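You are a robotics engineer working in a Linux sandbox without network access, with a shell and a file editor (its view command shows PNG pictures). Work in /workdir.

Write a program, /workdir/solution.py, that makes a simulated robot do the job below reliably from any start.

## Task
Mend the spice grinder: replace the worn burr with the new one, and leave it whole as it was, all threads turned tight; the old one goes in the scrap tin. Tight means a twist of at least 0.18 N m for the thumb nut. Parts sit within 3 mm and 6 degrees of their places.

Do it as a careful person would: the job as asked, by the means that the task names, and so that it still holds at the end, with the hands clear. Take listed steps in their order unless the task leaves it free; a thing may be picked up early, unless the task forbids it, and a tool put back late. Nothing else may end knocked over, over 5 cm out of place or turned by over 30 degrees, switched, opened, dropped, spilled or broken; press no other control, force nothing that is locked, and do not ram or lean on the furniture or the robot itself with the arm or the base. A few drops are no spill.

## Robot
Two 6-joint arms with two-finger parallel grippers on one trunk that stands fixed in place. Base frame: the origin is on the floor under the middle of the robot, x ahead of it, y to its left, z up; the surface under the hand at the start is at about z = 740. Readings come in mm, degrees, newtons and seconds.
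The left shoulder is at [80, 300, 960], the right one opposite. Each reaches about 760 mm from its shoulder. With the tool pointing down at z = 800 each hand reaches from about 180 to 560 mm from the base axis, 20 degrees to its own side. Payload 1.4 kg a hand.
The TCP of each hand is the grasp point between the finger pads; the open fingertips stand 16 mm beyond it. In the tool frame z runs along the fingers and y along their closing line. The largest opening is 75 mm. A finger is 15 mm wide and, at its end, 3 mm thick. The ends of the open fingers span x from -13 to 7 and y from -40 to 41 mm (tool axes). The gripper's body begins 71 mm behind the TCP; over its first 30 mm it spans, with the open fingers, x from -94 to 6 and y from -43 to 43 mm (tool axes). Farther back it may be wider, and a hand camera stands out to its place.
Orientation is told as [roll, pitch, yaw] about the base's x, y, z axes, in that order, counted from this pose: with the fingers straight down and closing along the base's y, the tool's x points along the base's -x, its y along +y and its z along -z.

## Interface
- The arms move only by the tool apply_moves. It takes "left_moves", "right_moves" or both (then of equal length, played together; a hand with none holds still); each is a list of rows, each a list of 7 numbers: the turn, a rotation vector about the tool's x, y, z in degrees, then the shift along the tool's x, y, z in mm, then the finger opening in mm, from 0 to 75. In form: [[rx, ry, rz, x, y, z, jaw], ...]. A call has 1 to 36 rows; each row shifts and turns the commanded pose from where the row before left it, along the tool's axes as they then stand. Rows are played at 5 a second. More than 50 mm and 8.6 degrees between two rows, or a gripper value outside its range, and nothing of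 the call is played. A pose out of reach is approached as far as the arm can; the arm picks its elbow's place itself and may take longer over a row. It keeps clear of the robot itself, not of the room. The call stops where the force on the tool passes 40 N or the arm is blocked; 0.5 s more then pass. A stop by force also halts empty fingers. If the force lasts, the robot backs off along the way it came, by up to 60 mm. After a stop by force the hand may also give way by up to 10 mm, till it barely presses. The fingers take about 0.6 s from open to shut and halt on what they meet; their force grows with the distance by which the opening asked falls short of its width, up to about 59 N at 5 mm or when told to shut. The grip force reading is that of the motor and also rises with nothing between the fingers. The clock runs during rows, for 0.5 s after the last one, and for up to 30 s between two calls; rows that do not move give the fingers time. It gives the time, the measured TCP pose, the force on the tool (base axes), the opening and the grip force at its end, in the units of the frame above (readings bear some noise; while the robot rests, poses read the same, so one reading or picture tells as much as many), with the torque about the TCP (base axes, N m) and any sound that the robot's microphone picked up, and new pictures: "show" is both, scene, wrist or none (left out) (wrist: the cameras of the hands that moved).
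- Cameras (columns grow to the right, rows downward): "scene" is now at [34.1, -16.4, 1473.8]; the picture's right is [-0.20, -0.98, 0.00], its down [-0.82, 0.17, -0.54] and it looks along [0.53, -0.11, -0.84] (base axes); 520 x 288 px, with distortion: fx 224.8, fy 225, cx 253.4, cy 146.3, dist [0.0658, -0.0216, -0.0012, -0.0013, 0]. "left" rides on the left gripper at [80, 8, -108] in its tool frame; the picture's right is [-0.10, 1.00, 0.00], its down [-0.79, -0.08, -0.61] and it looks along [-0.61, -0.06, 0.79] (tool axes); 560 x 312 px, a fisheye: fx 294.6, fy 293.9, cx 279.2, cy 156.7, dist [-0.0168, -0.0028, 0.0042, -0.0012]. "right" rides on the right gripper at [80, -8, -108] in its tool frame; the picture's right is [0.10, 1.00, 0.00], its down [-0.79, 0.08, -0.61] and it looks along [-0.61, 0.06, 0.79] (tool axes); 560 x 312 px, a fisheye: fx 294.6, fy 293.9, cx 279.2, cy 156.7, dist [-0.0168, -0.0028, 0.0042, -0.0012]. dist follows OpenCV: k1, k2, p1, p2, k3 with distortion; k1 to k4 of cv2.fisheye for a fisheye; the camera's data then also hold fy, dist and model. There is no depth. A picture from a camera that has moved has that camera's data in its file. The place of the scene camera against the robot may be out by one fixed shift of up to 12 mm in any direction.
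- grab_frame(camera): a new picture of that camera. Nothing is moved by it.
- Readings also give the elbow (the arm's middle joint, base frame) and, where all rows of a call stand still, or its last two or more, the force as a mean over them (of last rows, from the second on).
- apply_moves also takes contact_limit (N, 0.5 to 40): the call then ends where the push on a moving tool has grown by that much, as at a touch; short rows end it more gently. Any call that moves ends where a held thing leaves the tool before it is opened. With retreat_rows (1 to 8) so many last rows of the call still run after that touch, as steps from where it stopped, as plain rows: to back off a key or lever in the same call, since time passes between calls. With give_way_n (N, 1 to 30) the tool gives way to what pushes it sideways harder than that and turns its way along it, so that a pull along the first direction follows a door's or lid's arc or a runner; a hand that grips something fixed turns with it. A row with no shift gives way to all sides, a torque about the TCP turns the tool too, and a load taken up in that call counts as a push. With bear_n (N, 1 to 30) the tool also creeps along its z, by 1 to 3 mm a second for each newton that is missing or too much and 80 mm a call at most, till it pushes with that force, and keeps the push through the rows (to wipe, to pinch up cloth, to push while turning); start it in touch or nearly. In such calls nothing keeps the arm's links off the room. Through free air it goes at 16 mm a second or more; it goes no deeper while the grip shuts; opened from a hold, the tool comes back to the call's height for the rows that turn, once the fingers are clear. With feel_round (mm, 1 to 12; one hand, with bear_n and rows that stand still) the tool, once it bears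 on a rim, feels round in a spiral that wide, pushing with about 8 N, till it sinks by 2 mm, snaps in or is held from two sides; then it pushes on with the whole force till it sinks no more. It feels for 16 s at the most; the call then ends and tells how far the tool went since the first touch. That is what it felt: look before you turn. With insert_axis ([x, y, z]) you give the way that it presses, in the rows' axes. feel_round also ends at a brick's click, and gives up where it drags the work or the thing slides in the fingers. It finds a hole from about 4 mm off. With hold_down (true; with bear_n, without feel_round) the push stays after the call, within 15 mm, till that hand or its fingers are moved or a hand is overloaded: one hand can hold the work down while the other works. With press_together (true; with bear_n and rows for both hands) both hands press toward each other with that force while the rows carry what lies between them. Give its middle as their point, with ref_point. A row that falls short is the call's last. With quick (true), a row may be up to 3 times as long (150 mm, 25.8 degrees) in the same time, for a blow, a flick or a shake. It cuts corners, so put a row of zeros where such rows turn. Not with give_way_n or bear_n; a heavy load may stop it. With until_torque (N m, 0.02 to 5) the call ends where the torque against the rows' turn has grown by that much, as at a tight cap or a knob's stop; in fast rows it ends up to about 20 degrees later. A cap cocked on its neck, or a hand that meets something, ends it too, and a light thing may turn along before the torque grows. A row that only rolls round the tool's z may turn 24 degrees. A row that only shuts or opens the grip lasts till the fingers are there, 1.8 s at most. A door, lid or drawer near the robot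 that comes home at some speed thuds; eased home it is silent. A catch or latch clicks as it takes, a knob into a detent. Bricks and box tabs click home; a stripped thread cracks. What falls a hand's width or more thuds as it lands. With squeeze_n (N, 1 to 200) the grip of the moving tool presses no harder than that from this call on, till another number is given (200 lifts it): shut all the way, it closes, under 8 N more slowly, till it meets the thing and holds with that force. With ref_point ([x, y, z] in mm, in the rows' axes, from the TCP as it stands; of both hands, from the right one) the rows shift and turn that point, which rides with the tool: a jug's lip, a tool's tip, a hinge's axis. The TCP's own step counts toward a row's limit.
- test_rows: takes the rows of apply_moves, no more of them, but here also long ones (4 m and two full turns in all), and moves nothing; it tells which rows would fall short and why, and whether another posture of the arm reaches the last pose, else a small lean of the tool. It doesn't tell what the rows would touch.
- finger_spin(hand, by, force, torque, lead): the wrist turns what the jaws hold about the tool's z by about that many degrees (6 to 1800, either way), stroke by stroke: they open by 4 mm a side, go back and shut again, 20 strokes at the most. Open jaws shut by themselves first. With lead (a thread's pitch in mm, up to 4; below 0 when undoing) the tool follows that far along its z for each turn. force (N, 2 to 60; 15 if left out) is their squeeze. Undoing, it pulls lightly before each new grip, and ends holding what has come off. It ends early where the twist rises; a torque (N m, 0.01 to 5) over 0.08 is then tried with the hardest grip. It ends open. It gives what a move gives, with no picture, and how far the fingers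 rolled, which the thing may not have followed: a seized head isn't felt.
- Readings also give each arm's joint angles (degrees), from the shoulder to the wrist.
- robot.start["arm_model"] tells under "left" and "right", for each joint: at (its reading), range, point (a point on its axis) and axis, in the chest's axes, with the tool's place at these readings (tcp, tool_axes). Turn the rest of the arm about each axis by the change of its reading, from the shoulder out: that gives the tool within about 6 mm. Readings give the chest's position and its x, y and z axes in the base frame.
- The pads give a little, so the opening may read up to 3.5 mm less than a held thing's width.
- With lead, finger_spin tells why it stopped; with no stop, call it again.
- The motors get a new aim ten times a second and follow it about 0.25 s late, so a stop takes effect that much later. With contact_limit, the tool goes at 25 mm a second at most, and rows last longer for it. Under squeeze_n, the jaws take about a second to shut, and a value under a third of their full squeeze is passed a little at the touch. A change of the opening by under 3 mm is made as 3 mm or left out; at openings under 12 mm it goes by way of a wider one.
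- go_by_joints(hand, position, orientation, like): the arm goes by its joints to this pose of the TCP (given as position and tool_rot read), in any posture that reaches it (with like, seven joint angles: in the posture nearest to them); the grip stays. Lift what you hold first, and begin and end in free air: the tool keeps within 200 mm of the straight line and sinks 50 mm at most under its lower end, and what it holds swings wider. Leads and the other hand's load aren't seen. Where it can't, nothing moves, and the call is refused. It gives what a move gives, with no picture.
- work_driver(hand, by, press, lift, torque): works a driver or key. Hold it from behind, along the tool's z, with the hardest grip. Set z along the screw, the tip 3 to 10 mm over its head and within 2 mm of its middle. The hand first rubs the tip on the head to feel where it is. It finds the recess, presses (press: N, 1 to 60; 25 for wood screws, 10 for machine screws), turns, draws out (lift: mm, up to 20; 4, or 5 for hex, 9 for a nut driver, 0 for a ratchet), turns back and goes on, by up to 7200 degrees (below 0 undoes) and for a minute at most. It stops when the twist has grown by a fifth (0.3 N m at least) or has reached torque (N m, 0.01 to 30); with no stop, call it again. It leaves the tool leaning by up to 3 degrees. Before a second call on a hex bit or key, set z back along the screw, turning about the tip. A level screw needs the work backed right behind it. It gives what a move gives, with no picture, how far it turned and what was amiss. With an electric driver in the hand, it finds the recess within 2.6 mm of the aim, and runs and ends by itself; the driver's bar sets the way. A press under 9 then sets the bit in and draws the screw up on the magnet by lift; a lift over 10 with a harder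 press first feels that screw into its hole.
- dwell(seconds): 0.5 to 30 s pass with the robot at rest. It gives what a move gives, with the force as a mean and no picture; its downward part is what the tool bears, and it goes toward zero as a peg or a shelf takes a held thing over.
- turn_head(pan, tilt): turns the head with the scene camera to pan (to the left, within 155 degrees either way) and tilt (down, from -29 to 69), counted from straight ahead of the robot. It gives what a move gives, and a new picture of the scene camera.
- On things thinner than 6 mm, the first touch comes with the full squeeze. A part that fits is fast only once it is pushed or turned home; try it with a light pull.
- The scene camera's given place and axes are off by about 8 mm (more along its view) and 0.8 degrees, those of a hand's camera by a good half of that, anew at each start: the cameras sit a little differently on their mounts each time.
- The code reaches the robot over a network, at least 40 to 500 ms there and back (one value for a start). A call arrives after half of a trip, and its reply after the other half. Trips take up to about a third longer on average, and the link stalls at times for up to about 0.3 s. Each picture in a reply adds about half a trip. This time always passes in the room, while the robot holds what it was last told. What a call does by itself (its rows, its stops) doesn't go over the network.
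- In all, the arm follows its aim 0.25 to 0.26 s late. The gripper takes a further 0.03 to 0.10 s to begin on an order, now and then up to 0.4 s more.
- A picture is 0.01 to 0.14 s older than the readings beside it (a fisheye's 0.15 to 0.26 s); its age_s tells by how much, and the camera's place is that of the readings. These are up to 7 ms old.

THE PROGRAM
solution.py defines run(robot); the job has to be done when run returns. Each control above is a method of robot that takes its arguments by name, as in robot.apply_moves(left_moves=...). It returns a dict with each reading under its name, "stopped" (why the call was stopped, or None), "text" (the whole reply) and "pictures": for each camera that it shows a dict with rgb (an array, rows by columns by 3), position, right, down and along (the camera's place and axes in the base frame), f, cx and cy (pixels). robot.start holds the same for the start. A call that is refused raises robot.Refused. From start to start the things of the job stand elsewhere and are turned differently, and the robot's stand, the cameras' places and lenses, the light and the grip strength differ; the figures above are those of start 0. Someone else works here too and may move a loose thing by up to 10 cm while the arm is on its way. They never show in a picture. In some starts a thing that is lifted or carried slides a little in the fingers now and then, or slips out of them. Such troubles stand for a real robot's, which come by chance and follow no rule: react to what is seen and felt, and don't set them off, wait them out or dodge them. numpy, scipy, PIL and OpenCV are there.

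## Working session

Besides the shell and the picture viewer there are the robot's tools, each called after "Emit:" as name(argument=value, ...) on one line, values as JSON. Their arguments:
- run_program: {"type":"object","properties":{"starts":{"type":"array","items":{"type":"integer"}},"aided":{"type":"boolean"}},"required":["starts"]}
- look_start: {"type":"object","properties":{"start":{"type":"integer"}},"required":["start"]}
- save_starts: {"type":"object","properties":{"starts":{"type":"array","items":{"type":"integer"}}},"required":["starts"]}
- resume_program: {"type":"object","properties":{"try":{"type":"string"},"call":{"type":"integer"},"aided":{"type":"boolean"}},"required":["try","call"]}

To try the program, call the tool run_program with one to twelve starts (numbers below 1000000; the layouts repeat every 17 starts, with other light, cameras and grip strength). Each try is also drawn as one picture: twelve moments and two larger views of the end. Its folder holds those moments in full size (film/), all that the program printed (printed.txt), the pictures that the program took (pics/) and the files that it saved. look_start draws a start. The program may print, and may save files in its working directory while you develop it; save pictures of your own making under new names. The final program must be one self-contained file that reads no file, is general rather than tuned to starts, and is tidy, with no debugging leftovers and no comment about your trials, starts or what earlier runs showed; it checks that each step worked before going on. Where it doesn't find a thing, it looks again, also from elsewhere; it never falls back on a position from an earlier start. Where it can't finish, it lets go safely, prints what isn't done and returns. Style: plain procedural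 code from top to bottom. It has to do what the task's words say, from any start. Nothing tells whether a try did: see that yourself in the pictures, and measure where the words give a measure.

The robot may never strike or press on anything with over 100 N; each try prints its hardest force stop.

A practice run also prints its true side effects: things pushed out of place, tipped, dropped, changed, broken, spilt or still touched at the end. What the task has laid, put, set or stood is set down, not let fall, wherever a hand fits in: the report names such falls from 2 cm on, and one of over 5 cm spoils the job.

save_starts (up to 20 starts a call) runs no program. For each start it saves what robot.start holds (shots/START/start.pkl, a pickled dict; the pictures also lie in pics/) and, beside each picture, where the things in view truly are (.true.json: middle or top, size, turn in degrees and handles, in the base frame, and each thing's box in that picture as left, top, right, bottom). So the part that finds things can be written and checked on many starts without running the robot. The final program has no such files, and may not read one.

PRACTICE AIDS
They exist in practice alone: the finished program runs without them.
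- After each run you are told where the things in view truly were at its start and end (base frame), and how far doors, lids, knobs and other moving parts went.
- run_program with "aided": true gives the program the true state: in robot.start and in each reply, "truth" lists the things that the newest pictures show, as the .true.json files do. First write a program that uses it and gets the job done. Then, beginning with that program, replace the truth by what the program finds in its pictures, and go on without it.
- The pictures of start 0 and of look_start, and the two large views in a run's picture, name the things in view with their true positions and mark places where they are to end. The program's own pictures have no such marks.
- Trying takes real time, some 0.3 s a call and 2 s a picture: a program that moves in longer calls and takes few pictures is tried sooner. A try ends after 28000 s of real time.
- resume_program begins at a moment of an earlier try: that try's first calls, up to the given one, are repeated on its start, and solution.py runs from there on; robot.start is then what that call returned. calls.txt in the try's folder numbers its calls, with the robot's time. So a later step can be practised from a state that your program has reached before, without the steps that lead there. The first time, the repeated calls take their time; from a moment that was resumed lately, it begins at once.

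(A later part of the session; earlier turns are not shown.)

```bash
cd /workdir/dev; cat vis.py arm.py parts.py
```

```text
import numpy as np
import cv2
from types import SimpleNamespace
from scipy.spatial import ConvexHull
from scipy.spatial.transform import Rotation


def frame(p=(0, 0, 0), R=np.eye(3)):
    T = np.eye(4)
    T[:3, :3], T[:3, 3] = R, p
    return T


def turn(axis, degrees):
    return Rotation.from_euler(axis, degrees, degrees=True).as_matrix()


def apply(T, points):
    return np.asarray(points, float) @ T[:3, :3].T + T[:3, 3]


def unit(v):
    v = np.asarray(v, float)
    return v / np.maximum(np.linalg.norm(v, axis=-1, keepdims=True), 1e-9)


inv = np.linalg.inv


def camera_pose(pic):
    axes = np.column_stack([pic["right"], pic["down"], pic["along"]])
    return frame(pic["position"], Rotation.from_matrix(axes).as_matrix())


def project(pic, X):
    """Pixels of points given in the camera's frame."""
    k = pic["dist"]
    x, y, z = X[..., 0], X[..., 1], X[..., 2]
    if pic["model"] == "fisheye":
        rho = np.maximum(np.hypot(x, y), 1e-9)
        t = np.arctan2(rho, z)
        t2 = np.minimum(t * t, 2.0)
        s = t * (1 + t2 * (k[0] + t2 * (k[1] + t2 * (k[2] + t2 * k[3])))) / rho
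        u, v = x * s, y * s
    else:
        x, y = x / np.maximum(z, 1e-3), y / np.maximum(z, 1e-3)
        r2 = np.minimum(x * x + y * y, 2.5)
        s = 1 + r2 * (k[0] + r2 * (k[1] + r2 * k[4]))
        u = x * s + 2 * k[2] * x * y + k[3] * (r2 + 2 * x * x)
        v = y * s + 2 * k[3] * x * y + k[2] * (r2 + 2 * y * y)
    return np.stack([pic["cx"] + pic["f"] * u, pic["cy"] + pic["fy"] * v], -1)


def rays(pic, pixels):
    """Unit directions, in the camera's frame, through pixels."""
    K = np.array([[pic["f"], 0, pic["cx"]], [0, pic["fy"], pic["cy"]], [0, 0, 1]])
    uv = np.asarray(pixels, float).reshape(-1, 1, 2)
    undo = cv2.fisheye.undistortPoints if pic["model"] == "fisheye" else cv2.undistortPoints
    xy = undo(uv, K, np.asarray(pic["dist"], float)).reshape(-1, 2)
    return unit(np.column_stack([xy, np.ones(len(xy))]))


def solid(points, colour, creases=True):
    """A convex piece: its bounding planes, and its edges with the two faces that meet there."""
    hull = ConvexHull(points)
    planes = hull.equations
    edges = [(np.delete(hull.simplices[i], k), i, j)
             for i, row in enumerate(hull.neighbors) for k, j in enumerate(row)
             if i < j and planes[i, :3] @ planes[j, :3] < 0.99999]
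    ends = hull.points[np.array([e[0] for e in edges])]
    first, second = planes[[e[1] for e in edges], :3], planes[[e[2] for e in edges], :3]
    middle = (hull.min_bound + hull.max_bound) / 2
    return dict(a=ends[:, 0], b=ends[:, 1], n1=first, n2=second, colour=colour,
                faces=hull.points[hull.simplices],
                sharp=((first * second).sum(1) < 0.5) & creases,
                planes=np.unique(planes.round(5), axis=0), middle=middle,
                radius=np.linalg.norm(hull.points - middle, axis=1).max())


def lathe(profile, colour, at=(0, 0), creases=True, sides=40):
    t = np.arange(sides) * 2 * np.pi / sides
    points = [np.column_stack([at[0] + r * np.cos(t), at[1] + r * np.sin(t), np.full(sides, z)])
              for r, z in profile]
    return solid(np.vstack(points), colour, creases)


def block(low, high, colour, rounding=0.0, creases=True):
    points = []
    steps = np.radians([0, 30, 60, 90])
    octant = np.array([[np.cos(a) * np.cos(b), np.sin(a) * np.cos(b), np.sin(b)] for a in steps for b in steps])
    for side in np.ndindex(2, 2, 2):
        sign = 2 * np.array(side) - 1
        points.append(np.where(side, high, low) + sign * rounding * (octant - 1))
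    return solid(np.unique(np.vstack(points).round(4), axis=0), colour, creases)


def hidden(points, eye, solids):
    """Which points lie behind one of the solids as seen from the eye (all in the solids' frame)."""
    way = eye - points
    length = np.linalg.norm(way, axis=1)
    way = way / length[:, None]
    out = np.zeros(len(points), bool)
    for s in solids:
        near = np.flatnonzero(np.linalg.norm(np.cross(s["middle"] - points, way), axis=1) < s["radius"])
        normals, offsets = s["planes"][:, :3], s["planes"][:, 3] + 0.15
        slope = way[near] @ normals.T
        slope[np.abs(slope) < 1e-9] = 1e-9
        t = -(points[near] @ normals.T + offsets) / slope
        enter = np.maximum(np.where(slope < 0, t, -1e9).max(1), 0)
        leave = np.minimum(np.where(slope > 0, t, 1e9).min(1), length[near])
        out[near] |= enter < leave
    return out


def outline(solids, eye, spacing=0.012):
    """Points along the edges that can show from the eye: place, direction, outward normal, colour."""
    found = []
    for index, s in enumerate(solids):
        if s["colour"] is None:
            continue
        front1, front2 = (((eye - s["a"]) * s[n]).sum(1) > 0 for n in ("n1", "n2"))
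        rim = front1 != front2
        use = np.flatnonzero(rim | (front1 & front2 & s["sharp"]))
        a, d = s["a"][use], s["b"][use] - s["a"][use]
        angle = np.linalg.norm(np.cross(unit(a - eye), unit(a + d - eye)), axis=1)
        total = np.concatenate([[0], np.cumsum(angle)])
        marks = np.arange(spacing / 2, total[-1], spacing)
        k = np.searchsorted(total, marks) - 1
        place = a[k] + d[k] * ((marks - total[k]) / angle[k])[:, None]
        found.append(np.column_stack([place, unit(d[k]), unit(s["n1"] + s["n2"])[use][k],
                                      np.where(rim[use][k], s["colour"], 0), np.full(len(k), index)]))
    return np.vstack(found)


def sample(image, uv):
    shape = uv.shape[:-1]
    flat = uv.reshape(shape[0], -1, 2).astype(np.float32)
    return cv2.remap(image, flat[..., 0], flat[..., 1], cv2.INTER_CUBIC,
                     borderMode=cv2.BORDER_REPLICATE).reshape(*shape, -1)


GREEN, BRASS, STEEL, WHITE, DARK, RED, PALE, WOOD, BORE, OTHER = range(1, 11)
TONES = np.array([[0.33, 0.33, 0.33], [1.0, -1.0, 0.0], [0.5, 0.5, -1.0]], np.float32)


def tones(pic, blur):
    """The picture as brightness and two colour differences, smoothed."""
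    if ("tones", blur) not in pic:
        planes = cv2.GaussianBlur(pic["rgb"].astype(np.float32), (0, 0), blur)
        pic["tones", blur] = planes @ TONES.T
    return pic["tones", blur]


def moved(T, step, pivot):
    """T after a shift (mm) and a turn (degrees) about the pivot, both in the outer frame's axes."""
    R = Rotation.from_rotvec(step[3:], degrees=True).as_matrix()
    return frame(pivot + step[:3] - R @ pivot, R) @ T


def visible(solids, T, view, spacing=0.012):
    """The outline of the solids at T that the view can see."""
    pic, C, others = view
    eye = apply(inv(T), C[:3, 3])
    marks = outline(solids, eye, spacing)
    X = apply(inv(C) @ T, marks[:, :3])
    uv = project(pic, X)
    height, width = pic["rgb"].shape[:2]
    marks = marks[(X[:, 2] > 5) & (uv > 3).all(1) & (uv < [width - 4, height - 4]).all(1)]
    marks = marks[~hidden(marks[:, :3], eye, solids)]
    for other, place in others:
        marks = marks[~hidden(apply(inv(place) @ T, marks[:, :3]), apply(inv(place), C[:3, 3]), other)]
    way = unit(marks[:, :3] - eye)
    aside = unit(np.cross(way, marks[:, 3:6]))
    aside *= np.sign((aside * marks[:, 6:9]).sum(1))[:, None]
    beyond = eye + 3 * (marks[:, :3] + 0.8 * aside - eye)
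    for colour in np.unique(marks[marks[:, 9] > 0, 9]):
        alike = np.flatnonzero(marks[:, 9] == colour)
        marks[alike[hidden(beyond[alike], eye, [s for s in solids if s["colour"] == colour])], 9] = 0
    return marks


def in_picture(marks, T, view):
    """Pixels of outline points, with their tangents and outward normals there."""
    pic, C = view[:2]
    M = inv(C) @ T
    uv = project(pic, apply(M, marks[:, :3]))
    along = unit(project(pic, apply(M, marks[:, :3] + 0.2 * marks[:, 3:6])) - uv)
    normal = along[:, ::-1] * [1, -1]
    outward = project(pic, apply(M, marks[:, :3] + 0.2 * marks[:, 6:9])) - uv
    return uv, along, normal * np.where((normal * outward).sum(1) < 0, -1, 1)[:, None]


def edge_strength(inner, outer):
    """How much a step from the inner to the outer colour looks like an edge."""
    level = 0.5 * (inner[..., 0] + outer[..., 0]) + 30
    step = np.linalg.norm(outer - inner, axis=-1) / level
    return step ** 2 / (step ** 2 + 0.12 ** 2)


def edges_near(pic, uv, along, normal, reach):
    """Along each normal: the offsets of the edges within reach, and how well each fits."""
    s = np.arange(-reach - 2, reach + 2.01, 0.5)
    line = uv[:, None] + s[None, :, None] * normal[:, None]
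    image = tones(pic, 0.6)
    profile = sum(sample(image, line + k * along[:, None]) for k in (-1.5, 0, 1.5)) / 3
    slope = np.linalg.norm(profile[:, 5:-1] - profile[:, 1:-5], axis=2)
    before, here, after = slope[:, :-2], slope[:, 1:-1], slope[:, 2:]
    peak = (here > before) & (here >= after)
    shift = 0.25 * (before - after) / np.minimum(before - 2 * here + after, -1e-6)
    strength = edge_strength(profile[:, 1:-7], profile[:, 7:-1]) * peak
    return s[4:-4] + np.clip(shift, -0.3, 0.3), strength


def refine(solids, T0, spread, views, pivot=None, start=None, widths=(3, 2, 1.3, 0.8, 0.6)):
    """Fits the pose of the solids to the edges in the views, starting from a belief about it.

    spread is the covariance of that belief (mm and degrees about the pivot).
    Returns the pose, the share of the outline that lies on edges, and the covariance of the pose."""
    pivot = T0[:3, 3] if pivot is None else pivot
    x = np.zeros(6) if start is None else np.array(start, float)
    belief = inv(spread)
    info, share = belief, 0.0
    for width in widths:
        T = moved(T0, x, pivot)
        seen = []
        for view in views:
            marks = visible(solids, T, view)
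            if len(marks):
                uv, along, normal = in_picture(marks, T, view)
                seen.append((view, marks, uv, normal, *edges_near(view[0], uv, along, normal, 2.5 * width + 1)))
        if not seen:
            return T, 0.0, spread
        for _ in range(4):
            poses = [moved(T0, x + d, pivot) for d in np.vstack([np.zeros(6), 0.01 * np.eye(6)])]
            info, pull, hits, count = belief.copy(), -belief @ x, 0.0, 0
            for view, marks, uv, normal, offset, strength in seen:
                d = [((project(view[0], apply(inv(view[1]) @ P, marks[:, :3])) - uv) * normal).sum(1) for P in poses]
                J = (np.array(d[1:]) - d[0]).T / 0.01
                miss = offset - d[0][:, None]
                like = strength * np.exp(-0.5 * (miss / width) ** 2)
                total = like.sum(1)
                weight = total / (total + 0.15) * np.where(marks[:, 9] > 0, 1, 0.3) / (2 * width) ** 2
                info += J.T @ (J * weight[:, None])
                pull += J.T @ (weight * (like * miss).sum(1) / (total + 1e-9))
                hits, count = hits + like.max(1)[marks[:, 9] > 0].sum(), count + (marks[:, 9] > 0).sum()
            x += np.linalg.solve(info, pull)
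            share = hits / max(count, 1)
    return moved(T0, x, pivot), share, inv(info)


def search(solids, T0, spread, views, pivot=None, tries=4000, keep=4):
    """Like refine, for a vague belief: tries many poses and refines the best few."""
    pivot = T0[:3, 3] if pivot is None else pivot
    root = np.linalg.cholesky(spread)
    random = np.random.default_rng(0)
    seen = [(view, visible(solids, T0, view, 0.03)) for view in views]
    seen = [(view, marks[marks[:, 9] > 0]) for view, marks in seen if (marks[:, 9] > 0).any()]
    if not seen:
        return T0, 0.0, spread

    def scores(z, blur):
        x = z @ root.T
        R = Rotation.from_rotvec(x[:, 3:], degrees=True).as_matrix()
        total, count = 0, 0
        for view, marks in seen:
            pic, C = view[:2]
            points = (apply(T0, marks[:, :3]) - pivot) @ R.transpose(0, 2, 1) + (pivot + x[:, :3])[:, None]
            uv = project(pic, apply(inv(C), points))
            gap = 1.2 * blur * in_picture(marks, T0, view)[2]
            image = tones(pic, blur)
            total = total + edge_strength(sample(image, uv - gap), sample(image, uv + gap)).sum(1)
            count += len(marks)
        return total / count - 0.002 * (z * z).sum(1)

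    z = 1.2 * random.standard_normal((tries, 6))
    for blur, jitter in ((3.0, 0.3), (2.0, 0.15), (1.4, 0.07)):
        z = z[np.argsort(-scores(z, blur))[:tries // 100]]
        z = np.vstack([z, np.repeat(z, 40, axis=0) + jitter * random.standard_normal((40 * len(z), 6))])
    z = z[np.argsort(-scores(z, 1.0))]
    picked = [z[0]]
    for candidate in z[1:400]:
        if len(picked) < keep and min(np.linalg.norm(candidate - p) for p in picked) > 0.8:
            picked.append(candidate)
    fits = [refine(solids, T0, spread, views, pivot, root @ p) for p in picked]
    return max(fits, key=lambda fit: fit[1])


def doubt(shift, tilt):
    return np.diag(np.concatenate([np.broadcast_to(shift, 3), np.broadcast_to(tilt, 3)]).astype(float) ** 2)
from vis import *
import dbg
from dbg import log

DOWN = np.diag([-1.0, 1.0, -1.0])
JOINT_RANGE = np.array([[-148, 173], [-88, 118], [22, 175], [-88, 88], [2, 178], [-118, 118]], float)
WRIST = np.array([-44.0, 0.0, -166.3])
UPPER_ARM, FOREARM = np.array([0.0, 0.0, 264.0]), np.array([245.0, 0.0, 60.0])


class Trouble(Exception):
    """A step did not work. Its arguments say why, and which things have to be looked for anew."""


def shoulder(hand):
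    side = 1 if hand == "right" else -1
    return side, np.array([60.0, -300.0 * side, 960.0])


def forward(hand, q):
    """The tool's pose at these joint angles."""
    side, base = shoulder(hand)
    tilt = turn("y", q[1] + q[2] + q[3] - 180)
    wrist = tilt @ turn("x", -side * (q[4] - 90)) @ turn("z", -side * q[5])
    p = [20, 0, 0] + turn("y", q[1]) @ UPPER_ARM + turn("y", q[1] + q[2] - 90) @ FOREARM
    p += tilt @ [0, 0, -74] + wrist @ WRIST
    swing = turn("z", side * q[0])
    return frame(base + swing @ p, swing @ wrist @ DOWN)


def backward(hand, T):
    """The joint angles for a pose of the tool, or None if it is out of reach."""
    side, base = shoulder(hand)
    wrist = apply(T, WRIST) - base
    swing = np.degrees(np.arctan2(wrist[1], wrist[0]))
    tilt, lean, roll = Rotation.from_matrix(turn("z", -swing) @ T[:3, :3] @ DOWN).as_euler("YXZ", degrees=True)
    x, _, z = turn("z", -swing) @ wrist + turn("y", tilt) @ [0, 0, 74] - [20, 0, 0]
    upper, fore = np.linalg.norm(UPPER_ARM), np.linalg.norm(FOREARM)
    cosine = (x * x + z * z - upper ** 2 - fore ** 2) / (2 * upper * fore)
    if abs(cosine) > 1:
        return None
    bend = np.arccos(cosine)
    lift = np.degrees(np.arctan2(x, z) - np.arctan2(fore * np.sin(bend), upper + fore * cosine))
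    elbow = np.degrees(bend + np.arctan2(FOREARM[2], FOREARM[0]))
    return np.array([side * swing, lift, elbow, tilt + 180 - lift - elbow, 90 - side * lean, -side * roll])


def read_pose(reply, hand):
    R = Rotation.from_euler("xyz", reply[hand + "_tool_rot"], degrees=True).as_matrix()
    return frame(reply[hand + "_position"], R @ DOWN)


def new_arm(robot, hand):
    """What is known about the arm: its aim and readings, their errors, and what it holds."""
    aim = read_pose(robot.start, hand)
    return SimpleNamespace(robot=robot, hand=hand, reply=robot.start, aim=aim, q=backward(hand, aim),
                           jaw=75.0, width=robot.start[hand + "_grip_width"], held=None, grip=None, span=None,
                           side=np.ones(6), bias=np.zeros(6), empty_bias=None, offset=np.zeros(6), shift=np.zeros(3),
                           eye=inv(aim) @ camera_pose(robot.start["pictures"][hand]))


def tool_pose(arm, q=None):
    """Where the tool truly is at these readings."""
    return frame(arm.shift) @ forward(arm.hand, (arm.q if q is None else q) + arm.offset)


def readings_for(arm, T):
    q = backward(arm.hand, frame(-arm.shift) @ T)
    return None if q is None else q - arm.offset


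def reachable(arm, T, margin=5):
    """Whether the joints stay that many degrees inside their range, and the camera clear of the robot's stand."""
    q, eye = readings_for(arm, T), (T @ arm.eye)[:3, 3]
    if q is None or (eye[0] < 192 + 2 * margin and eye[2] < 940):
        return False
    return min((q - JOINT_RANGE[:, 0]).min(), (JOINT_RANGE[:, 1] - q).min()) > margin


def gap(A, B):
    """The shift and the turn, in the outer frame's axes, that lead from B to A."""
    turned = Rotation.from_matrix(A[:3, :3] @ B[:3, :3].T).as_rotvec(degrees=True)
    return np.concatenate([A[:3, 3] - B[:3, 3], turned])


def line(A, B, step, turn_step=6.5):
    """Poses along the straight way from A to B, without A."""
    way = gap(B, A)
    count = int(max(np.linalg.norm(way[:3]) / step, np.linalg.norm(way[3:]) / turn_step)) + 1
    return [moved(A, way * k / count, A[:3, 3]) for k in range(1, count + 1)]


def friction(q):
    """By how many degrees each joint trails its aim when it turns."""
    return np.array([0.33, max(0.35, 0.65 + 0.95 * np.sin(np.radians(q[1]))), 0.87, 0.72, 0.65, 0.66])


def play(arm, aims, rest=0, **options):
    """Sends the tool's aim through these poses, one a row, and takes the readings."""
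    rows = []
    for aim in aims:
        for T in line(arm.aim, aim, 48, 8.4):
            step = gap(inv(arm.aim) @ T, np.eye(4))
            rows.append([*map(float, step[3:]), *map(float, step[:3]), float(arm.jaw)])
            arm.aim = T
    rows += [[0, 0, 0, 0, 0, 0, float(arm.jaw)]] * rest
    for first in range(0, len(rows), 36):
        arm.reply = arm.robot.apply_moves(**{arm.hand + "_moves": rows[first:first + 36]}, **options)
        arm.q = backward(arm.hand, read_pose(arm.reply, arm.hand))
        arm.width = arm.reply[arm.hand + "_grip_width"]
        dbg.trace(arm, rows[first:first + 36], first + 36 >= len(rows), backward(arm.hand, arm.aim))
        if arm.reply["stopped"] or "out of reach" in arm.reply["text"]:
            log("STOPPED", arm.reply["stopped"], arm.reply["text"][-400:].replace("\n", " | "))
            arm.aim = read_pose(arm.reply, arm.hand)
            raise Trouble("the arm was stopped (%s)" % arm.reply["stopped"])


def force(arm):
    return np.array(arm.reply.get(arm.hand + "_mean force") or arm.reply[arm.hand + "_contact_force"])


def follow(arm, poses, rest=3, free=True):
    """Leads the tool through true poses, aiming each joint ahead by what its friction holds back.

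    After a move through free air, what the joints still lag teaches the sag under the present load."""
    here, before = arm.q.copy(), arm.q
    lead = backward(arm.hand, arm.aim) - here
    run, aims = np.zeros(6), []
    for T in poses:
        if not reachable(arm, T, -2):
            raise Trouble("a place is out of the arm's reach")
        step = readings_for(arm, T) - here
        step[np.abs(step) < 0.06] = 0
        here += step
        arm.side = np.where(step == 0, arm.side, np.sign(step))
        run = np.where(step * run < 0, step, run + step)
        lead = np.where(step == 0, lead, arm.bias + arm.side * friction(here))
        aims.append(forward(arm.hand, here + lead))
    play(arm, aims, rest)
    if free and force(arm)[2] < 5:
        late = np.clip(here - arm.q, -1.5, 1.5)
        sure = (run != 0) & ((np.abs(run) > 1) & (np.abs(arm.q - before) > 0.1) | (late * run < 0))
        arm.bias += sure * (late - np.clip(0.5 * late, -0.15, 0.15))


def move(arm, T, step=5, **options):
    follow(arm, line(tool_pose(arm), T, step), **options)


def settle(arm, T, tolerance, point=(0, 0, 0)):
    """Brings a point of the tool to where it lies at T, creeping with the elbow and the wrist, in free air."""
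    if np.linalg.norm(gap(T, tool_pose(arm))[:3]) > 4:
        move(arm, T)
    weight, slack = np.array([1, 1, 0.5]), np.zeros(6)
    for _ in range(6):
        here, before = apply(tool_pose(arm), point), arm.q
        miss = weight * (apply(T, point) - here)
        if np.linalg.norm(miss) < tolerance:
            break
        J = np.array([weight * (apply(tool_pose(arm, arm.q + d), point) - here) for d in 0.1 * np.eye(6)]).T / 0.1
        options = []
        for joints in ([3], [4], [2], [3, 4], [2, 4], [2, 3], [2, 3, 4]):
            step = np.zeros(6)
            step[joints] = np.linalg.solve(J[:, joints].T @ J[:, joints] + 0.5 * np.eye(len(joints)), J[:, joints].T @ miss)
            options.append((np.linalg.norm(J @ step - miss) + 0.15 * len(joints) + 0.2 * (step * arm.side < 0).sum(), step))
        step = min(options, key=lambda option: option[0])[1]
        way = np.sign(step)
        slack = np.where(way == -arm.side, 1.35 * friction(arm.q), slack)
        arm.side = np.where(way == 0, arm.side, way)
        play(arm, [forward(arm.hand, backward(arm.hand, arm.aim) + 0.9 * step + way * slack)], 2)
        slack = np.where((way != 0) & (way * (arm.q - before) < 0.3 * np.abs(step)), 0.12, 0)
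    log("  settle", _, apply(tool_pose(arm), point) - apply(T, point))
from arm import *

TABLE = 740.0
SEAT = {"worn burr": 72.0, "new burr": 72.0, "ring": 72.0, "hopper": 78.0, "crank": 152.0, "nut": 166.0}
SHAFT_TOP = 176.0
PAD = np.array([1.0, 0.0, 11.0])


def finger(side, slider):
    tip = [(7.1, 0, 16), (7.1, 2.8, 16), (-5.5, 0, 16.3), (-5.5, 2, 16.3)]
    middle = [(7.1, 0, -9.7), (7.1, 7, -9.7), (-24.1, 0, -9.7), (-24.1, 2, -9.7)]
    root = [(7.1, 0, -51.4), (7.1, 23.9, -51.4), (-51, 0, -51.4), (-51, 2, -51.4)]
    mount = [(x, y, z) for x in (7.2, -60) for y in (0, 25) for z in (-51, -72)]
    pieces = [(tip + middle, DARK), (middle + root, DARK), (mount, None)]
    if slider:
        pieces.append(([(x, y, z) for x in (7, -20) for y in (-34.7, 20.6) for z in (-62.6, -75)], DARK))
    return [solid(np.array(points) * [1, side, 1], colour, False) for points, colour in pieces]


FINGERS = {1: finger(1, False), -1: finger(-1, True)}
PALM = [block((-94, -45, -130), (6, 45, -71.5), None), block((-62, -45, -72), (-22, 45, -61), None)]
WRIST_AND_CAMERA = [block((-90, -45, -260), (2, 45, -130), None), block((62, -30, -150), (108, 14, -112), None)]


def shifted(piece, by):
    planes = piece["planes"].copy()
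    planes[:, 3] -= planes[:, :3] @ by
    return dict(piece, planes=planes, **{key: piece[key] + by for key in ("a", "b", "middle", "faces")})


def gripper(width):
    return PALM + [shifted(piece, np.array([0, side * width / 2, 0])) for side in FINGERS for piece in FINGERS[side]]


def hole(radius, z):
    """The mouth of a bore in the top of a part at that height, or in its underside at zero."""
    return lathe([(radius, z - 0.2), (radius, z + 0.05)] if z else [(radius, -0.05), (radius, 0.2)], BORE, creases=False)


def burr(colour):
    return [lathe([(16.6, 0), (16.6, 10), (9.4, 23.7)], colour, creases=False), hole(5.9, 23.7), hole(5.9, 0)]


SQUARE = [(a * half, b * half, z) for half, z in ((3.9, 151.7), (3.9, 163), (2.75, 165.5)) for a in (-1, 1) for b in (-1, 1)]
BASE = [block((-62, -62, 2.4), (62, 62, 14.4), GREEN, 4),
        block((-49.6, -49.6, 13.4), (49.6, 49.6, 64.4), OTHER, creases=False),
        block((-55.3, -55.3, 63.4), (55.3, 55.3, 72), GREEN, 4.1),
        lathe([(26.9, 72), (26.9, 77.5)], GREEN, creases=False),
        block((-8, -75, 15), (8, -50, 45), None),
        lathe([(5.45, 72), (5.45, 151.7)], STEEL, creases=False, sides=24),
        solid(np.array(SQUARE), STEEL, False),
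        lathe([(2.7, 164.5), (2.7, SHAFT_TOP)], STEEL, creases=False, sides=24)]
BASE += [lathe([(3.8, 72), (3.5, 73)], BRASS, (x, y), False, 16) for x in (-42.5, 42.5) for y in (-42.5, 42.5)]
SHAPE = {
    "nut": [lathe([(7.6, 0), (7.6, 6)], BRASS, creases=False), lathe([(12.8, 5), (12.8, 17)], BRASS),
            hole(3.3, 17), hole(3.3, 0)],
    "crank": [block((-10.8, -10.8, 0), (10.8, 10.8, 14.1), GREEN),
              block((5, -5.9, 0.2), (75.8, 5.9, 5.8), GREEN, 1.5),
              lathe([(6, 5.8), (10.8, 22), (11.5, 27), (11.2, 32), (9.5, 34.8), (6.5, 36)], None, (68.5, 0), False, 24)],
    "hopper": [lathe([(26.85, -0.5), (26.85, 25.8)], BRASS, creases=False),
               lathe([(26.85, 25.8), (45, 55.9)], BRASS),
               lathe([(9.6, 42), (9.6, 74.1)], BRASS), hole(41.7, 55.9)],
    "ring": [lathe([(22.8, 0), (22.8, 28.5)], OTHER, creases=False),
             lathe([(22.8, 28.5), (21.7, 29.8)], STEEL, creases=False), hole(18.1, 29.8)],
    "worn burr": burr(DARK),
    "new burr": burr(WHITE),
    "tin": [block((-53, -43, 0), (53, 43, 4), RED)]
           + [block((x - 1.2, -43, 0), (x + 1.2, 43, 28), RED) for x in (-53.8, 53.8)]
           + [block((-53, y - 1.2, 0), (53, y + 1.2, 28), RED) for y in (-43.8, 43.8)],
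    "board": [block((-50, -55, 0), (50, 55, 10), PALE)]}

FLOOR = {"board": 10.0, "tin": 4.0}
# The tilts at which a round part can lie on a table, and the same for the crank as turns about its x and y.
RESTS = {"nut": (0, 90, 180), "ring": (0, 90, 180), "hopper": (0, 72, 153), "crank": (0, 90, 180),
         "worn burr": (0, 118, 90, 180, 28), "new burr": (0, 118, 90, 180, 28)}
CRANK_RESTS = ((0, 0), (90, 0), (-90, 0), (180, -15))


def raised(T, by):
    return frame([0, 0, by]) @ T


def seated(name):
    return [shifted(piece, np.array([0, 0, SEAT[name]])) for piece in SHAPE[name]]


def corners(solids):
    return np.unique(np.vstack([s["faces"].reshape(-1, 3) for s in solids]), axis=0)


def skin(solids, spacing=12):
    """Points spread over the faces of the solids, with all their corners."""
    count = int(100 / spacing)
    shares = np.array([(i, j, count - i - j) for i in range(count + 1) for j in range(count + 1 - i)]) / count
    points = (shares @ np.vstack([s["faces"] for s in solids])).reshape(-1, 3)
    return np.vstack([corners(solids), points[np.unique((points / spacing).round(), axis=0, return_index=True)[1]]])


def clearance(points, things):
    """About how far the points stay from the things, each a list of solids with its pose."""
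    least = 100.0
    for solids, T in things:
        local = apply(inv(T), points)
        for s in solids:
            near = local[np.linalg.norm(local - s["middle"], axis=1) < s["radius"] + least]
            if len(near):
                least = min(least, (near @ s["planes"][:, :3].T + s["planes"][:, 3]).max(1).min())
    return least
```

```bash
cd /workdir/dev; cat find.py way.py
```

```text
from parts import *

# Brightness, red against green and green against blue, as logarithms against the table's: mean and spread.
HUES = {GREEN: ((-0.55, -0.48, -0.2), (0.4, 0.11, 0.09)), BRASS: ((-0.45, 0.03, 0.55), (0.45, 0.13, 0.2)),
        STEEL: ((-0.2, -0.21, -0.17), (0.4, 0.06, 0.06)), WHITE: ((0.43, -0.25, -0.24), (0.3, 0.05, 0.055)),
        DARK: ((-0.9, 0.02, 0.0), (0.25, 0.08, 0.08)), RED: ((-0.4, 0.78, -0.13), (0.35, 0.2, 0.1)),
        PALE: ((0.67, -0.22, -0.08), (0.14, 0.065, 0.06)), WOOD: ((-0.05, 0.0, 0.0), (0.25, 0.05, 0.06))}
TABLE_GRID = np.stack(np.meshgrid(np.arange(220, 780, 5.0), np.arange(-760, 300, 5.0), TABLE, indexing="ij"), -1)[:, :, 0]


def pixels_of(view, points):
    """Where points of the room show in a view; those behind the camera land outside the picture."""
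    X = apply(inv(view[1]), points)
    return np.where(X[..., 2:] > 5, project(view[0], X), -10)


def pick(image, uv):
    """The values of an image at these pixels, and zero outside it."""
    u, v = np.round(uv[..., 0]).astype(int), np.round(uv[..., 1]).astype(int)
    height, width = image.shape
    return image[v.clip(0, height - 1), u.clip(0, width - 1)] * ((u >= 0) & (u < width) & (v >= 0) & (v < height))


def paint(view, items, value):
    """An image of things in a view, each piece drawn over those before it with the value for its colour."""
    image = np.zeros(view[0]["rgb"].shape[:2], np.uint8)
    for solids, T in items:
        for s in solids:
            X = apply(inv(view[1]) @ T, np.vstack([s["a"], s["b"], (s["a"] + s["b"]) / 2]))
            if (X[:, 2] > 5).any():
                outline_uv = project(view[0], X[X[:, 2] > 5]).round().astype(np.int32)
                cv2.fillConvexPoly(image, cv2.convexHull(outline_uv), value(s["colour"]))
    return image


def grown(mask, by):
    return cv2.dilate(mask.astype(np.uint8), cv2.getStructuringElement(cv2.MORPH_ELLIPSE, (2 * by + 1, 2 * by + 1))) > 0


def colours_of(shape):
    """The colours by which a shape is told from the rest."""
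    colours = {s["colour"] for s in shape} & set(HUES)
    if PALE in colours:
        return {PALE, WHITE}
    return colours & {GREEN, BRASS} or ({STEEL, WHITE} if colours & {STEEL, WHITE} else colours)


def likeness(view, colours):
    """How much each pixel looks like one of the colours, and where neither the hand nor a known thing can mislead."""
    pic, hand, known = view[0], view[2][:1], view[2][1:]
    hand = grown(paint(view, hand, lambda colour: 1), 3)
    uv = pixels_of(view, TABLE_GRID[16:76, 30:190].reshape(-1, 3))
    uv = uv[pick(~hand & (paint(view, known, lambda colour: 1) == 0), uv)].round().astype(int)
    logs = np.log(cv2.GaussianBlur(pic["rgb"].astype(np.float32), (0, 0), 0.8) + 10)
    if len(uv) < 20:
        return np.zeros(hand.shape), np.zeros_like(hand)
    hue = (logs - np.median(logs[uv[:, 1], uv[:, 0]], axis=0)) @ np.array([[1 / 3, 1 / 3, 1 / 3], [1, -1, 0], [0, 1, -1]]).T
    fits = {colour: np.exp(-0.5 * (((hue - mean) / spread) ** 2).sum(2)) for colour, (mean, spread) in HUES.items()}
    clear = ~hand & ~grown(paint(view, known, lambda colour: int(colour in colours or colour not in HUES)), 2)
    return sum(fits[colour] for colour in colours) / (sum(fits.values()) + 0.003) * clear, clear


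def colour_match(shape, T, views, maps, shifts=np.zeros((1, 3))):
    """For each shift of the pose: how much more the shape's silhouette has its colours than the rim round it."""
    colours, total, seen = colours_of(shape), np.zeros(len(shifts)), 0.0
    for view, (like, clear) in zip(views, maps):
        drawn = paint(view, [([s for s in shape if s["colour"] != BORE], T)], lambda colour: 2 if colour in colours else 1)
        inside, rim = (np.argwhere(mask)[:, ::-1] for mask in (drawn == 2, grown(drawn, 4) & (drawn == 0)))
        if min(len(inside), len(rim)) > 20:
            way = pixels_of(view, T[:3, 3] + shifts) - pixels_of(view, T[:3, 3])
            inside, rim = (uv[::len(uv) // 200 + 1] + way[:, None] for uv in (inside, rim))
            total += pick(like, inside).mean(1) - 0.7 * pick(like, rim).mean(1)
            seen += pick(clear, inside).mean()
    return total / max(seen, 0.4 * len(views) + 0.2)


def edge_match(shape, T, views):
    """A quick measure of how well the outline lies on edges, when it may slide by some pixels in each view."""
    slides = np.array([(u, v) for u in np.linspace(-9, 9, 13) for v in np.linspace(-9, 9, 13)])
    total, count = 0.0, 1
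    for view in views:
        marks = visible(shape, T, view, 0.02)
        if (marks[:, 9] > 0).any():
            uv, _, normal = in_picture(marks[marks[:, 9] > 0], T, view)
            inner, outer = (sample(tones(view[0], 1.2), uv + slides[:, None] + side * normal) for side in (-1.5, 1.5))
            total, count = total + edge_strength(inner, outer).sum(1).max(), count + len(uv)
    return total / count


def likely_spots(shape, views, maps):
    """The places on the table where the views agree on a patch of the shape's colours and size, the best first."""
    size = np.ptp(corners(shape), axis=0)
    uvs = [pixels_of(view, TABLE_GRID + [0, 0, size[2] / 2]) for view in views]
    like, clear = (sum(pick(pair[k], uv) for pair, uv in zip(maps, uvs)) for k in (0, 1))
    above, width = like / np.maximum(clear, min(len(views), 1.5)), size[:2].min() / 5
    patch = cv2.GaussianBlur(above, (0, 0), 0.3 * width) - cv2.GaussianBlur(above, (0, 0), 0.9 * width)
    peaks = np.flatnonzero((patch == cv2.dilate(patch, np.ones((7, 7)))) & (patch > 0.02))
    return list(TABLE_GRID.reshape(-1, 3)[peaks[np.argsort(-patch.ravel()[peaks])]])


def resting_turns(name):
    """The orientations in which a thing may be met."""
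    yaws = [turn("z", yaw) for yaw in range(0, 360, 15)]
    if name == "crank":
        return [yaw @ turn("xy", rest) for rest in CRANK_RESTS for yaw in yaws]
    if name in RESTS:
        return [yaw @ turn("y", tilt) for tilt in RESTS[name] for yaw in (yaws if tilt % 180 else yaws[:1])]
    return yaws if name == "grinder" else yaws[:12]


def best_pose(shape, turns, spots, views, maps, spread):
    """Tries the shape in each orientation round each spot. Gives the pose that fits best, and how well from 0 to 1."""
    points, tried = corners(shape), []
    steps = np.linspace(-1, 1, 13) * (12 + 0.15 * np.ptp(points, axis=0).max())
    shifts = np.array([(x, y, 0) for x in steps for y in steps])
    for R in turns:
        low, high, placed = (points @ R.T).min(0), (points @ R.T).max(0), []
        for spot in spots:
            T = frame(spot - [(low[0] + high[0]) / 2, (low[1] + high[1]) / 2, low[2]], R)
            match = colour_match(shape, T, views, maps, shifts)
            placed.append((max(match.max(), 0), frame(shifts[match.argmax()]) @ T))
        tried += [(match * edge_match(shape, T, views) ** 2, T) for match, T in sorted(placed, key=lambda one: -one[0])[:2]]
    fits = [(np.eye(4), 0.0)]
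    for first, T in sorted(tried, key=lambda one: -one[0])[:8]:
        pivot = apply(T, points.mean(0))
        T = refine(shape, T, spread, views, pivot)[0]
        counts = [len(visible(shape, T, view)) for view in views]
        share = sum(count * refine(shape, T, doubt(2.5, 1), [view], pivot)[1] for view, count in zip(views, counts)) / (sum(counts) + 1)
        fits.append((T, np.sqrt(share * max(colour_match(shape, T, views, maps)[0], 0))))
        log("    try %.2f -> share %.2f all %.2f" % (first, share, fits[-1][1]), T[:3, 3], T[:3, 2])
    return max(fits, key=lambda fit: fit[1])
from find import *
from functools import lru_cache


def tool_at(p, pitch, yaw):
    """The tool's pose with the closing line level and the fingers leaning ahead by pitch."""
    return frame(p, turn("z", yaw) @ turn("y", -pitch) @ DOWN)


def wrapped(angle):
    return (angle + 180) % 360 - 180


def heading(v):
    return np.degrees(np.arctan2(v[1], v[0]))


def bearing(arm, p):
    return heading(p - shoulder(arm.hand)[1])


def distance(arm, p):
    return apart(p, shoulder(arm.hand)[1])


def apart(p, q):
    return np.linalg.norm((p - q)[:2])


def polar(arm, radius, angle, z):
    base = shoulder(arm.hand)[1]
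    return np.array([base[0], base[1], z]) + turn("z", angle) @ [radius, 0, 0]


def yaw_of(T):
    return heading(T[:3, 1]) - 90


def tilt_of(T):
    return np.degrees(np.arccos(np.clip(T[2, 2], -1, 1)))


def upright(T):
    return frame(T[:3, 3], turn("z", yaw_of(T)))


def facing(arm, p, pitch, side, back, height):
    """A pose of the tool that far before and above a point, turned by side from the arm's bearing to it."""
    yaw = bearing(arm, p) + side
    return tool_at(p + turn("z", yaw) @ [-back, 0, height], pitch, yaw)


def grinder_shape(bench, without=()):
    return BASE + [piece for name in bench.fitted if name not in without for piece in seated(name)]


def things(bench, without=()):
    """All that is known to stand on the table, as solids with their poses."""
    loose = [(SHAPE[name], T) for name, T in bench.places.items() if name not in without]
    return loose + ([] if bench.grinder is None or "grinder" in without else [(grinder_shape(bench, without), bench.grinder)])


@lru_cache
def hand_skin(width):
    return np.vstack([skin(gripper(width) + WRIST_AND_CAMERA), skin([s for s in gripper(width) if s["colour"]], 5)])


@lru_cache
def part_skin(name):
    return skin(SHAPE[name], 8)


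def hand_points(arm):
    """Points on the hand and on what it holds, in the tool's frame."""
    points = hand_skin(round(max(arm.jaw, arm.width)))
    return np.vstack([points, apply(arm.grip, part_skin(arm.held))]) if arm.held else points


def room(points, T, others):
    """How far the points of the hand at this pose stay from the table and from the other things."""
    placed = apply(T, points)
    return min(placed[:, 2].min() - TABLE, clearance(placed, others))


def is_free(arm, bench, poses, margin):
    """Whether the hand can take all these poses with that much room round it."""
    points, others = hand_points(arm), things(bench)
    return all(reachable(arm, T, 3) for T in poses) and all(room(points, T, others) > margin for T in poses)


def by_joints(arm, A, B):
    """Poses from A to B on the way along which all joints turn evenly."""
    a, b = readings_for(arm, A), readings_for(arm, B)
    count = int((np.abs(b - a) / [4, 4, 5, 6, 6, 7]).max()) + 1
    return [tool_pose(arm, a + (b - a) * k / count) for k in range(1, count + 1)]


def way_out(arm, T, level, radius):
    """Poses from T straight up to that level, as far as the arm reaches, and then back to that distance from its base."""
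    way = [T]
    while True:
        T = way[-1]
        up, back = raised(T, 20), frame(turn("z", bearing(arm, T[:3, 3])) @ [-20, 0, 0]) @ T
        if T[2, 3] < level and reachable(arm, up, 4):
            way.append(up)
        elif distance(arm, T[:3, 3]) > radius and reachable(arm, back, 4):
            way.append(back)
        else:
            return way


def travel(arm, bench, goal):
    """Goes to a pose by the lowest way that stays clear of the things on the table."""
    if not reachable(arm, goal, 0):
        raise Trouble("a place is out of the arm's reach")
    start = tool_pose(arm)
    far = abs(bearing(arm, goal[:3, 3]) - bearing(arm, start[:3, 3])) > 12
    points, others = hand_points(arm), things(bench)
    for margin in (20, 10):
        for level in np.arange(min(start[2, 3], goal[2, 3]), 1080, 20):
            out, back = (way_out(arm, T, level, 490 if far else 800) for T in (start, goal))
            aloft = [tool_at(polar(arm, 330, bearing(arm, T[:3, 3]), level), 25, bearing(arm, T[:3, 3])) for T in (start, goal)]
            for via in ([], aloft) if level > 1000 else ([],):
                stops = [out[-1]] + via + [back[-1]]
                across = [T for A, B in zip(stops, stops[1:]) for T in by_joints(arm, A, B)]
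                if is_free(arm, bench, across, margin) and all(room(points, T, others) > 2 for T in out[2:] + back[2:]):
                    log("  travel", margin, int(level), len(via), goal[:3, 3], len(out), len(across), len(back))
                    return follow(arm, out[1:] + across + back[::-1][1:], 5)
    raise Trouble("there is no clear way for the hand")
```

```bash
cd /workdir/dev; cat see.py
```

```text
from way import *
from scipy.optimize import least_squares


def look(arm):
    """A view from the hand's camera: the picture, the camera's true pose, and what hides part of it."""
    pic = arm.robot.grab_frame(camera=arm.hand)["pictures"][arm.hand]
    tool = tool_pose(arm)
    view = pic, tool @ arm.eye, [(gripper(arm.width), tool)] + ([(SHAPE[arm.held], tool @ arm.grip)] if arm.held else [])
    dbg.keep(arm, view)
    return view


def behind(view, others):
    """The view with more things that may hide what is looked for."""
    return view[0], view[1], view[2] + others


def look_from(arm, bench, goals):
    """A view from the first of these poses that is free, as a list that is empty where none is."""
    for goal in goals:
        if is_free(arm, bench, [goal], 15):
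            travel(arm, bench, goal)
            return [look(arm)]
    return []


def overview(arm, bench, radius, angles):
    """Views of the table from high above."""
    return [view for angle in angles
            for view in look_from(arm, bench, [tool_at(polar(arm, radius, angle, z), pitch, angle)
                                               for pitch in (0, 8, 16, 30) for z in (1010, 980)])]


def close_views(arm, bench, p):
    """Views of a point from near by, from the left, the right and the front."""
    stances = ((22, 45, 70), (35, 70, 60), (45, 95, 55), (22, 70, 130), (40, 130, 130))
    return [view for side in (-40, 40, 0)
            for view in look_from(arm, bench, [facing(arm, p, pitch, share * side, back, height)
                                               for pitch, back, height in stances for share in (1, 0.6)])]


def find_camera_mount(arm):
    """Finds how the hand's camera truly sits from where the fingers show in its pictures."""
    nominal, T, spread = arm.eye, np.eye(4), doubt([6, 4, 7], 0.3)
    for arm.jaw, fit in ((75, search), (20, refine), (48, refine)):
        play(arm, [], 4)
        T, share, spread = fit(gripper(arm.width), T, spread, [(look(arm)[0], nominal, [])], nominal[:3, 3])
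        log("mount", arm.width, round(share, 2), gap(inv(T) @ nominal, nominal))
    if share < 0.4:
        raise Trouble("the fingers cannot be made out")
    arm.eye, arm.jaw = inv(T) @ nominal, 75


def fit_arm(arm, sightings, grinder):
    """Fits the errors of the arm's readings and the grinder's place to where the camera saw the grinder."""
    home = backward(arm.hand, tool_at(polar(arm, 320, 0, 880), 0, 0))

    def unpack(x):
        arm.offset = x[:6]
        arm.shift = forward(arm.hand, home)[:3, 3] - forward(arm.hand, home + x[:6])[:3, 3] + x[6:9]
        return frame([x[9], x[10], TABLE], turn("z", x[11]))

    def misses(x):
        place, out = unpack(x), [x[:9] / [0.7, 1, 1, 4, 3, 3, 3, 3, 8]]
        for q, seen, weight in sightings:
            tool = tool_pose(arm, q)
            step = gap(place, tool @ seen)
            step[:3] += np.cross(np.radians(step[3:]), tool[:3, 3] - place[:3, 3])
            out.append(weight @ step)
        return np.concatenate(out)

    start = np.concatenate([arm.offset, np.zeros(3), grinder[:2, 3], [yaw_of(grinder)]])
    fit = least_squares(misses, start, loss="soft_l1", f_scale=2)
    dbg.CTX["fit"] = (fit.x, np.abs(fit.fun[9:]).reshape(-1, 6).max(1))
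    return unpack(fit.x)


SURVEY = [(25, 0, 60, 250), (30, -45, 30, 225), (30, 45, 30, 225), (15, 0, 20, 235), (45, 0, 70, 200),
          (45, 35, 115, 110), (30, 0, 130, 90), (45, -35, 115, 110), (25, -35, 130, 100)]


def survey(arm, bench):
    """Looks at the grinder from several sides to learn its place and the errors of the arm's readings."""
    shape, sightings, misses = grinder_shape(bench, ["crank"]), [], 0
    for stance in SURVEY:
        for view in look_from(arm, bench, [facing(arm, bench.grinder[:3, 3], *stance)]):
            tool = tool_pose(arm)
            seen, share, spread = search(shape, bench.grinder, doubt(4, 1.5) if sightings else doubt(12, 3.5), [view], tool[:3, 3])
            dbg.draw(view, [(shape, seen)], "survey %.2f" % share)
            log("survey", stance, round(share, 2), gap(seen, bench.grinder))
            if share < 0.48:
                misses += 1
                continue
            if not sightings and "crank" in bench.fitted:
                seen = max(quarter_turns(seen), key=lambda G: edge_count(seated("crank"), G, behind(view, [(shape, seen)])))
                bench.grinder = on_table(seen)
            sightings.append((arm.q, inv(tool) @ seen, np.linalg.cholesky(inv(spread + doubt(0.5, 0.15))).T))
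            bench.grinder = fit_arm(arm, sightings, bench.grinder)
        if misses > 1:
            return False
    log("arm", *dbg.CTX.get("fit", ()))
    return len(sightings) > 2


def quarter_turns(T):
    return [T @ frame(R=turn("z", angle)) for angle in (0, 90, 180, 270)]


def edge_count(shape, T, view):
    """How many points of the shape's outline lie on edges near that pose."""
    return refine(shape, T, doubt(1, 1.5), [view])[1] * len(visible(shape, T, view))


def on_table(T):
    return frame([T[0, 3], T[1, 3], TABLE], turn("z", yaw_of(T)))


def middle(name, T):
    points = apply(T, corners(SHAPE[name]))
    return (points.min(0) + points.max(0)) / 2


def behind_grinder(bench, p):
    """Whether a place is as far back as the leaflet stands, with its misleading pictures of the parts."""
    return bench.grinder is not None and p[0] > bench.grinder[0, 3] + 95


def recognise(bench, name, views, near=None, ruled_out=()):
    """Looks for a thing in the views, near a point or all over the table. Gives its pose and how well it fits."""
    shape = grinder_shape(bench) if name == "grinder" else SHAPE[name]
    views = [behind(view, things(bench, [name])) for view in views]
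    maps = [likeness(view, colours_of(shape)) for view in views]
    spots = [p for p in likely_spots(shape, views, maps) if all(apart(p, other) > 30 for other in ruled_out)] if views else []
    if near is None:
        spots = [p for p in spots if not behind_grinder(bench, p)][:4] + [p for p in spots if behind_grinder(bench, p)][:2]
    else:
        spots = [p for p in spots if apart(p, near) < 60][:2] + [np.array([near[0], near[1], TABLE])]
    if name in SEAT:
        spots += [p + [0, 0, FLOOR[under]] for p in spots for under in FLOOR
                  if under in bench.places and apart(p, bench.places[under][:3, 3]) < 95]
        tops = apply(bench.grinder, [(x, y, 72) for x in (-40, 40) for y in (-40, 40)] + [(0, 0, SEAT[name])])
        spots += [p for p in tops if near is None or apart(p, near) < 70]
    T, fit = best_pose(shape, resting_turns(name), spots, views, maps, doubt([4, 4, 2], [3, 3, 8]))
    dbg.draws(views, shape, T, "%s %.2f" % (name, fit))
    log("  recognise", name, round(fit, 2), T[:3, 3], T[:3, 2], round(yaw_of(T)))
    return (T if name in SEAT else on_table(T)), fit


def find_grinder(arm, bench):
    """Finds the grinder, and with it the errors of the arm's readings."""
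    before = bench.grinder
    for radius, angles in ((280, (-12, 12, 32)), (250, (-30, 0, 22, 45)), (340, (40, 20, 0, -20))):
        views = overview(arm, bench, radius, angles)
        T, fit = max((recognise(bench, "grinder", [view]) for view in views), key=lambda found: found[1], default=(None, 0))
        if fit > 0.45:
            bench.grinder = T if before is None else min(quarter_turns(T), key=lambda G: abs(gap(G, before)[5]))
            if survey(arm, bench):
                return
    raise Trouble("the grinder is not to be found")


def seat_pose(grinder, name):
    return upright(grinder @ frame([0, 0, SEAT[name]]))


def note(bench, name, T):
    """Keeps where a thing was seen: in its seat on the grinder, or loose."""
    off = gap(T, seat_pose(bench.grinder, name)) if name in SEAT else np.full(6, np.inf)
    if np.linalg.norm(off[:2]) < 9 and -4 < off[2] < (14 if name == "nut" else 3) and (name == "nut" or tilt_of(T) < 9):
        bench.fitted.append(name)
    else:
        bench.places[name] = T


def look_for(arm, bench, name, views):
    """Goes close to the places where a thing seems to show in views from above. Tells whether it was at one of them."""
    ruled_out = []
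    for _ in range(3):
        T, fit = recognise(bench, name, views, None, ruled_out)
        ruled_out.append(middle(name, T))
        if fit > (0.56 if behind_grinder(bench, ruled_out[-1]) else 0.25):
            bench.places[name] = T
            near = close_views(arm, bench, ruled_out[-1])
            del bench.places[name]
            T, fit = recognise(bench, name, near, ruled_out[-1])
            if fit > 0.45:
                note(bench, name, T)
                return True
    return False


def find_lost(arm, bench):
    """Looks for all things whose place is not known. The nut may lie unseen in the hopper until that is off."""
    if "grinder" in bench.lost:
        find_grinder(arm, bench)
        bench.lost.remove("grinder")
    for radius, angles in ((310, (40, 15, -10, -32)), (250, (-40, -15, 10, 35)), (350, (48, 28, 5, -20, -42))):
        views = overview(arm, bench, radius, angles) if bench.lost else []
        for name in list(bench.lost):
            if look_for(arm, bench, name, views):
                bench.lost.remove(name)
    if bench.lost and not (bench.lost == ["nut"] and "hopper" in bench.fitted and "worn burr" in bench.fitted):
        raise Trouble("not to be found: " + ", ".join(bench.lost))


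def fit_or_search(shape, T, near, far, views, pivot=None):
    """Fits a pose close to the belief, or farther from it where that matches clearly better."""
    close = refine(shape, T, near, views, pivot)
    wide = search(shape, T, far, views, pivot, 2000, 3)
    return (wide if wide[1] > 1.1 * close[1] + 0.04 else close)[:2]


def see_grinder(arm, bench, view):
    """Where the grinder shows in this view. Its crank and nut have play, and only count as hiding it."""
    loose = [name for name in ("crank", "nut") if name in bench.fitted]
    view = behind(view, [(seated(name), bench.grinder) for name in loose] + things(bench, ["grinder"]))
    shape = grinder_shape(bench, loose)
    T, share = fit_or_search(shape, bench.grinder, doubt(1.5, 0.4), doubt(4, 1.2), [view], tool_pose(arm)[:3, 3])
    dbg.draw(view, [(shape, T)] + view[2][1:2], "grinder %.2f" % share)
    log("  grinder", view[0]["n"], round(share, 2), gap(T, bench.grinder))
    if share < 0.35:
        raise Trouble("the grinder is not where it was", "grinder")
    return T


def see_on_shaft(arm, bench, name, height=0):
    """Sees a part that is on the shaft about that high over its seat. Gives the seat, and how the part lies against it."""
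    pic, camera, hiding = look(arm)
    view, fitted = (pic, camera, hiding[:1]), [part for part in bench.fitted if part != name]
    rest = SimpleNamespace(grinder=bench.grinder, places=bench.places, fitted=fitted)
    rest.grinder = see_grinder(arm, rest, behind(view, [(seated(name), raised(bench.grinder, height))]))
    seat, view = rest.grinder @ frame([0, 0, SEAT[name]]), behind(view, things(rest))
    near, far = doubt([0.5, 0.5, 1], [1.5, 1.5, 2]), doubt([0.7, 0.7, 5], [2, 2, 4])
    T, share = fit_or_search(SHAPE[name], raised(seat, height), near, far, [view])
    dbg.draw(view, [(SHAPE[name], T)], "%s %.2f" % (name, share))
    log("  on shaft", name, round(share, 2), gap(T, seat))
    if share < 0.33 or gap(T, seat)[2] < -3:
        raise Trouble("the %s is not on the shaft" % name, name)
    return upright(seat), gap(T, seat)


def see_part(bench, name, view, least):
    """Fits a loose thing to a view and keeps its pose. At least that share of its outline has to show."""
    view = behind(view, things(bench, [name]))
    T, share = fit_or_search(SHAPE[name], bench.places[name], doubt(1.5, [0.7, 0.7, 2]), doubt([5, 5, 2], [1.5, 1.5, 5]), [view])
    dbg.draw(view, [(SHAPE[name], T)], "%s %.2f" % (name, share))
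    log("  part", name, view[0]["n"], round(share, 2), gap(T, bench.places[name]))
    if share < least:
        raise Trouble("the %s is not where it was" % name, name)
    bench.places[name] = T
    return T


def spoke_turn(view, T):
    """By how many degrees the hopper's three spokes show turned from where they belong at its pose T."""
    angle, radius = np.meshgrid(np.radians(np.arange(360) + 28.5), np.arange(14, 31, 2.0), indexing="ij")
    points = np.stack([radius * np.cos(angle), radius * np.sin(angle), np.full(angle.shape, 48.3)], -1)
    light = np.log(sample(tones(view[0], 0.6), pixels_of(view, apply(T, points)))[..., 0] + 10)
    ridge = np.minimum(light - np.roll(light, 7, 0), light - np.roll(light, -7, 0)).clip(0, 0.25)
    eye, points = apply(inv(T), view[1][:3, 3]), points.reshape(-1, 3)
    at_rim = points + (eye - points) * 7.6 / max(eye[2] - 48.3, 1)
    shown = (np.hypot(*at_rim[:, :2].T) < 40) & ~hidden(points, eye, SHAPE["hopper"][2:3])
    shown &= ~hidden(apply(T, points), view[1][:3, 3], view[2][0][0])
    votes = (ridge * shown.reshape(ridge.shape)).reshape(3, 120, -1).sum((0, 2))
    votes = sum(np.roll(votes, k) for k in range(-2, 3)) / 5
    rival = np.roll(votes, -votes.argmax())[15:-15].max()
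    log("  spokes", votes.argmax() - 60, round(votes.max(), 2), round(rival, 2))
    return votes.argmax() - 60 if votes.max() > max(1.0, 1.4 * rival) else 0


def see_grip(arm, view):
    """Updates how the held part lies in the fingers."""
    shape, own = SHAPE[arm.held], (view[0], arm.eye, [(gripper(arm.width), np.eye(4))])
    T, share = fit_or_search(shape, arm.grip, doubt([0.8, 0.6, 0.8], 0.6), doubt([4, 1, 4], [1.5, 6, 1.5]), [own], PAD)
    if share < 0.35:
        T, share, _ = search(shape, arm.grip, doubt([8, 1, 8], [3, 20, 3]), [own], PAD)
    dbg.draw(own, [(shape, T)], "grip %.2f" % share)
    log("  grip", view[0]["n"], round(share, 2), gap(T, arm.grip), "w", arm.width)
    if share > 0.3:
        arm.grip = T @ frame(R=turn("z", spoke_turn(own, T))) if arm.held == "hopper" else T
```

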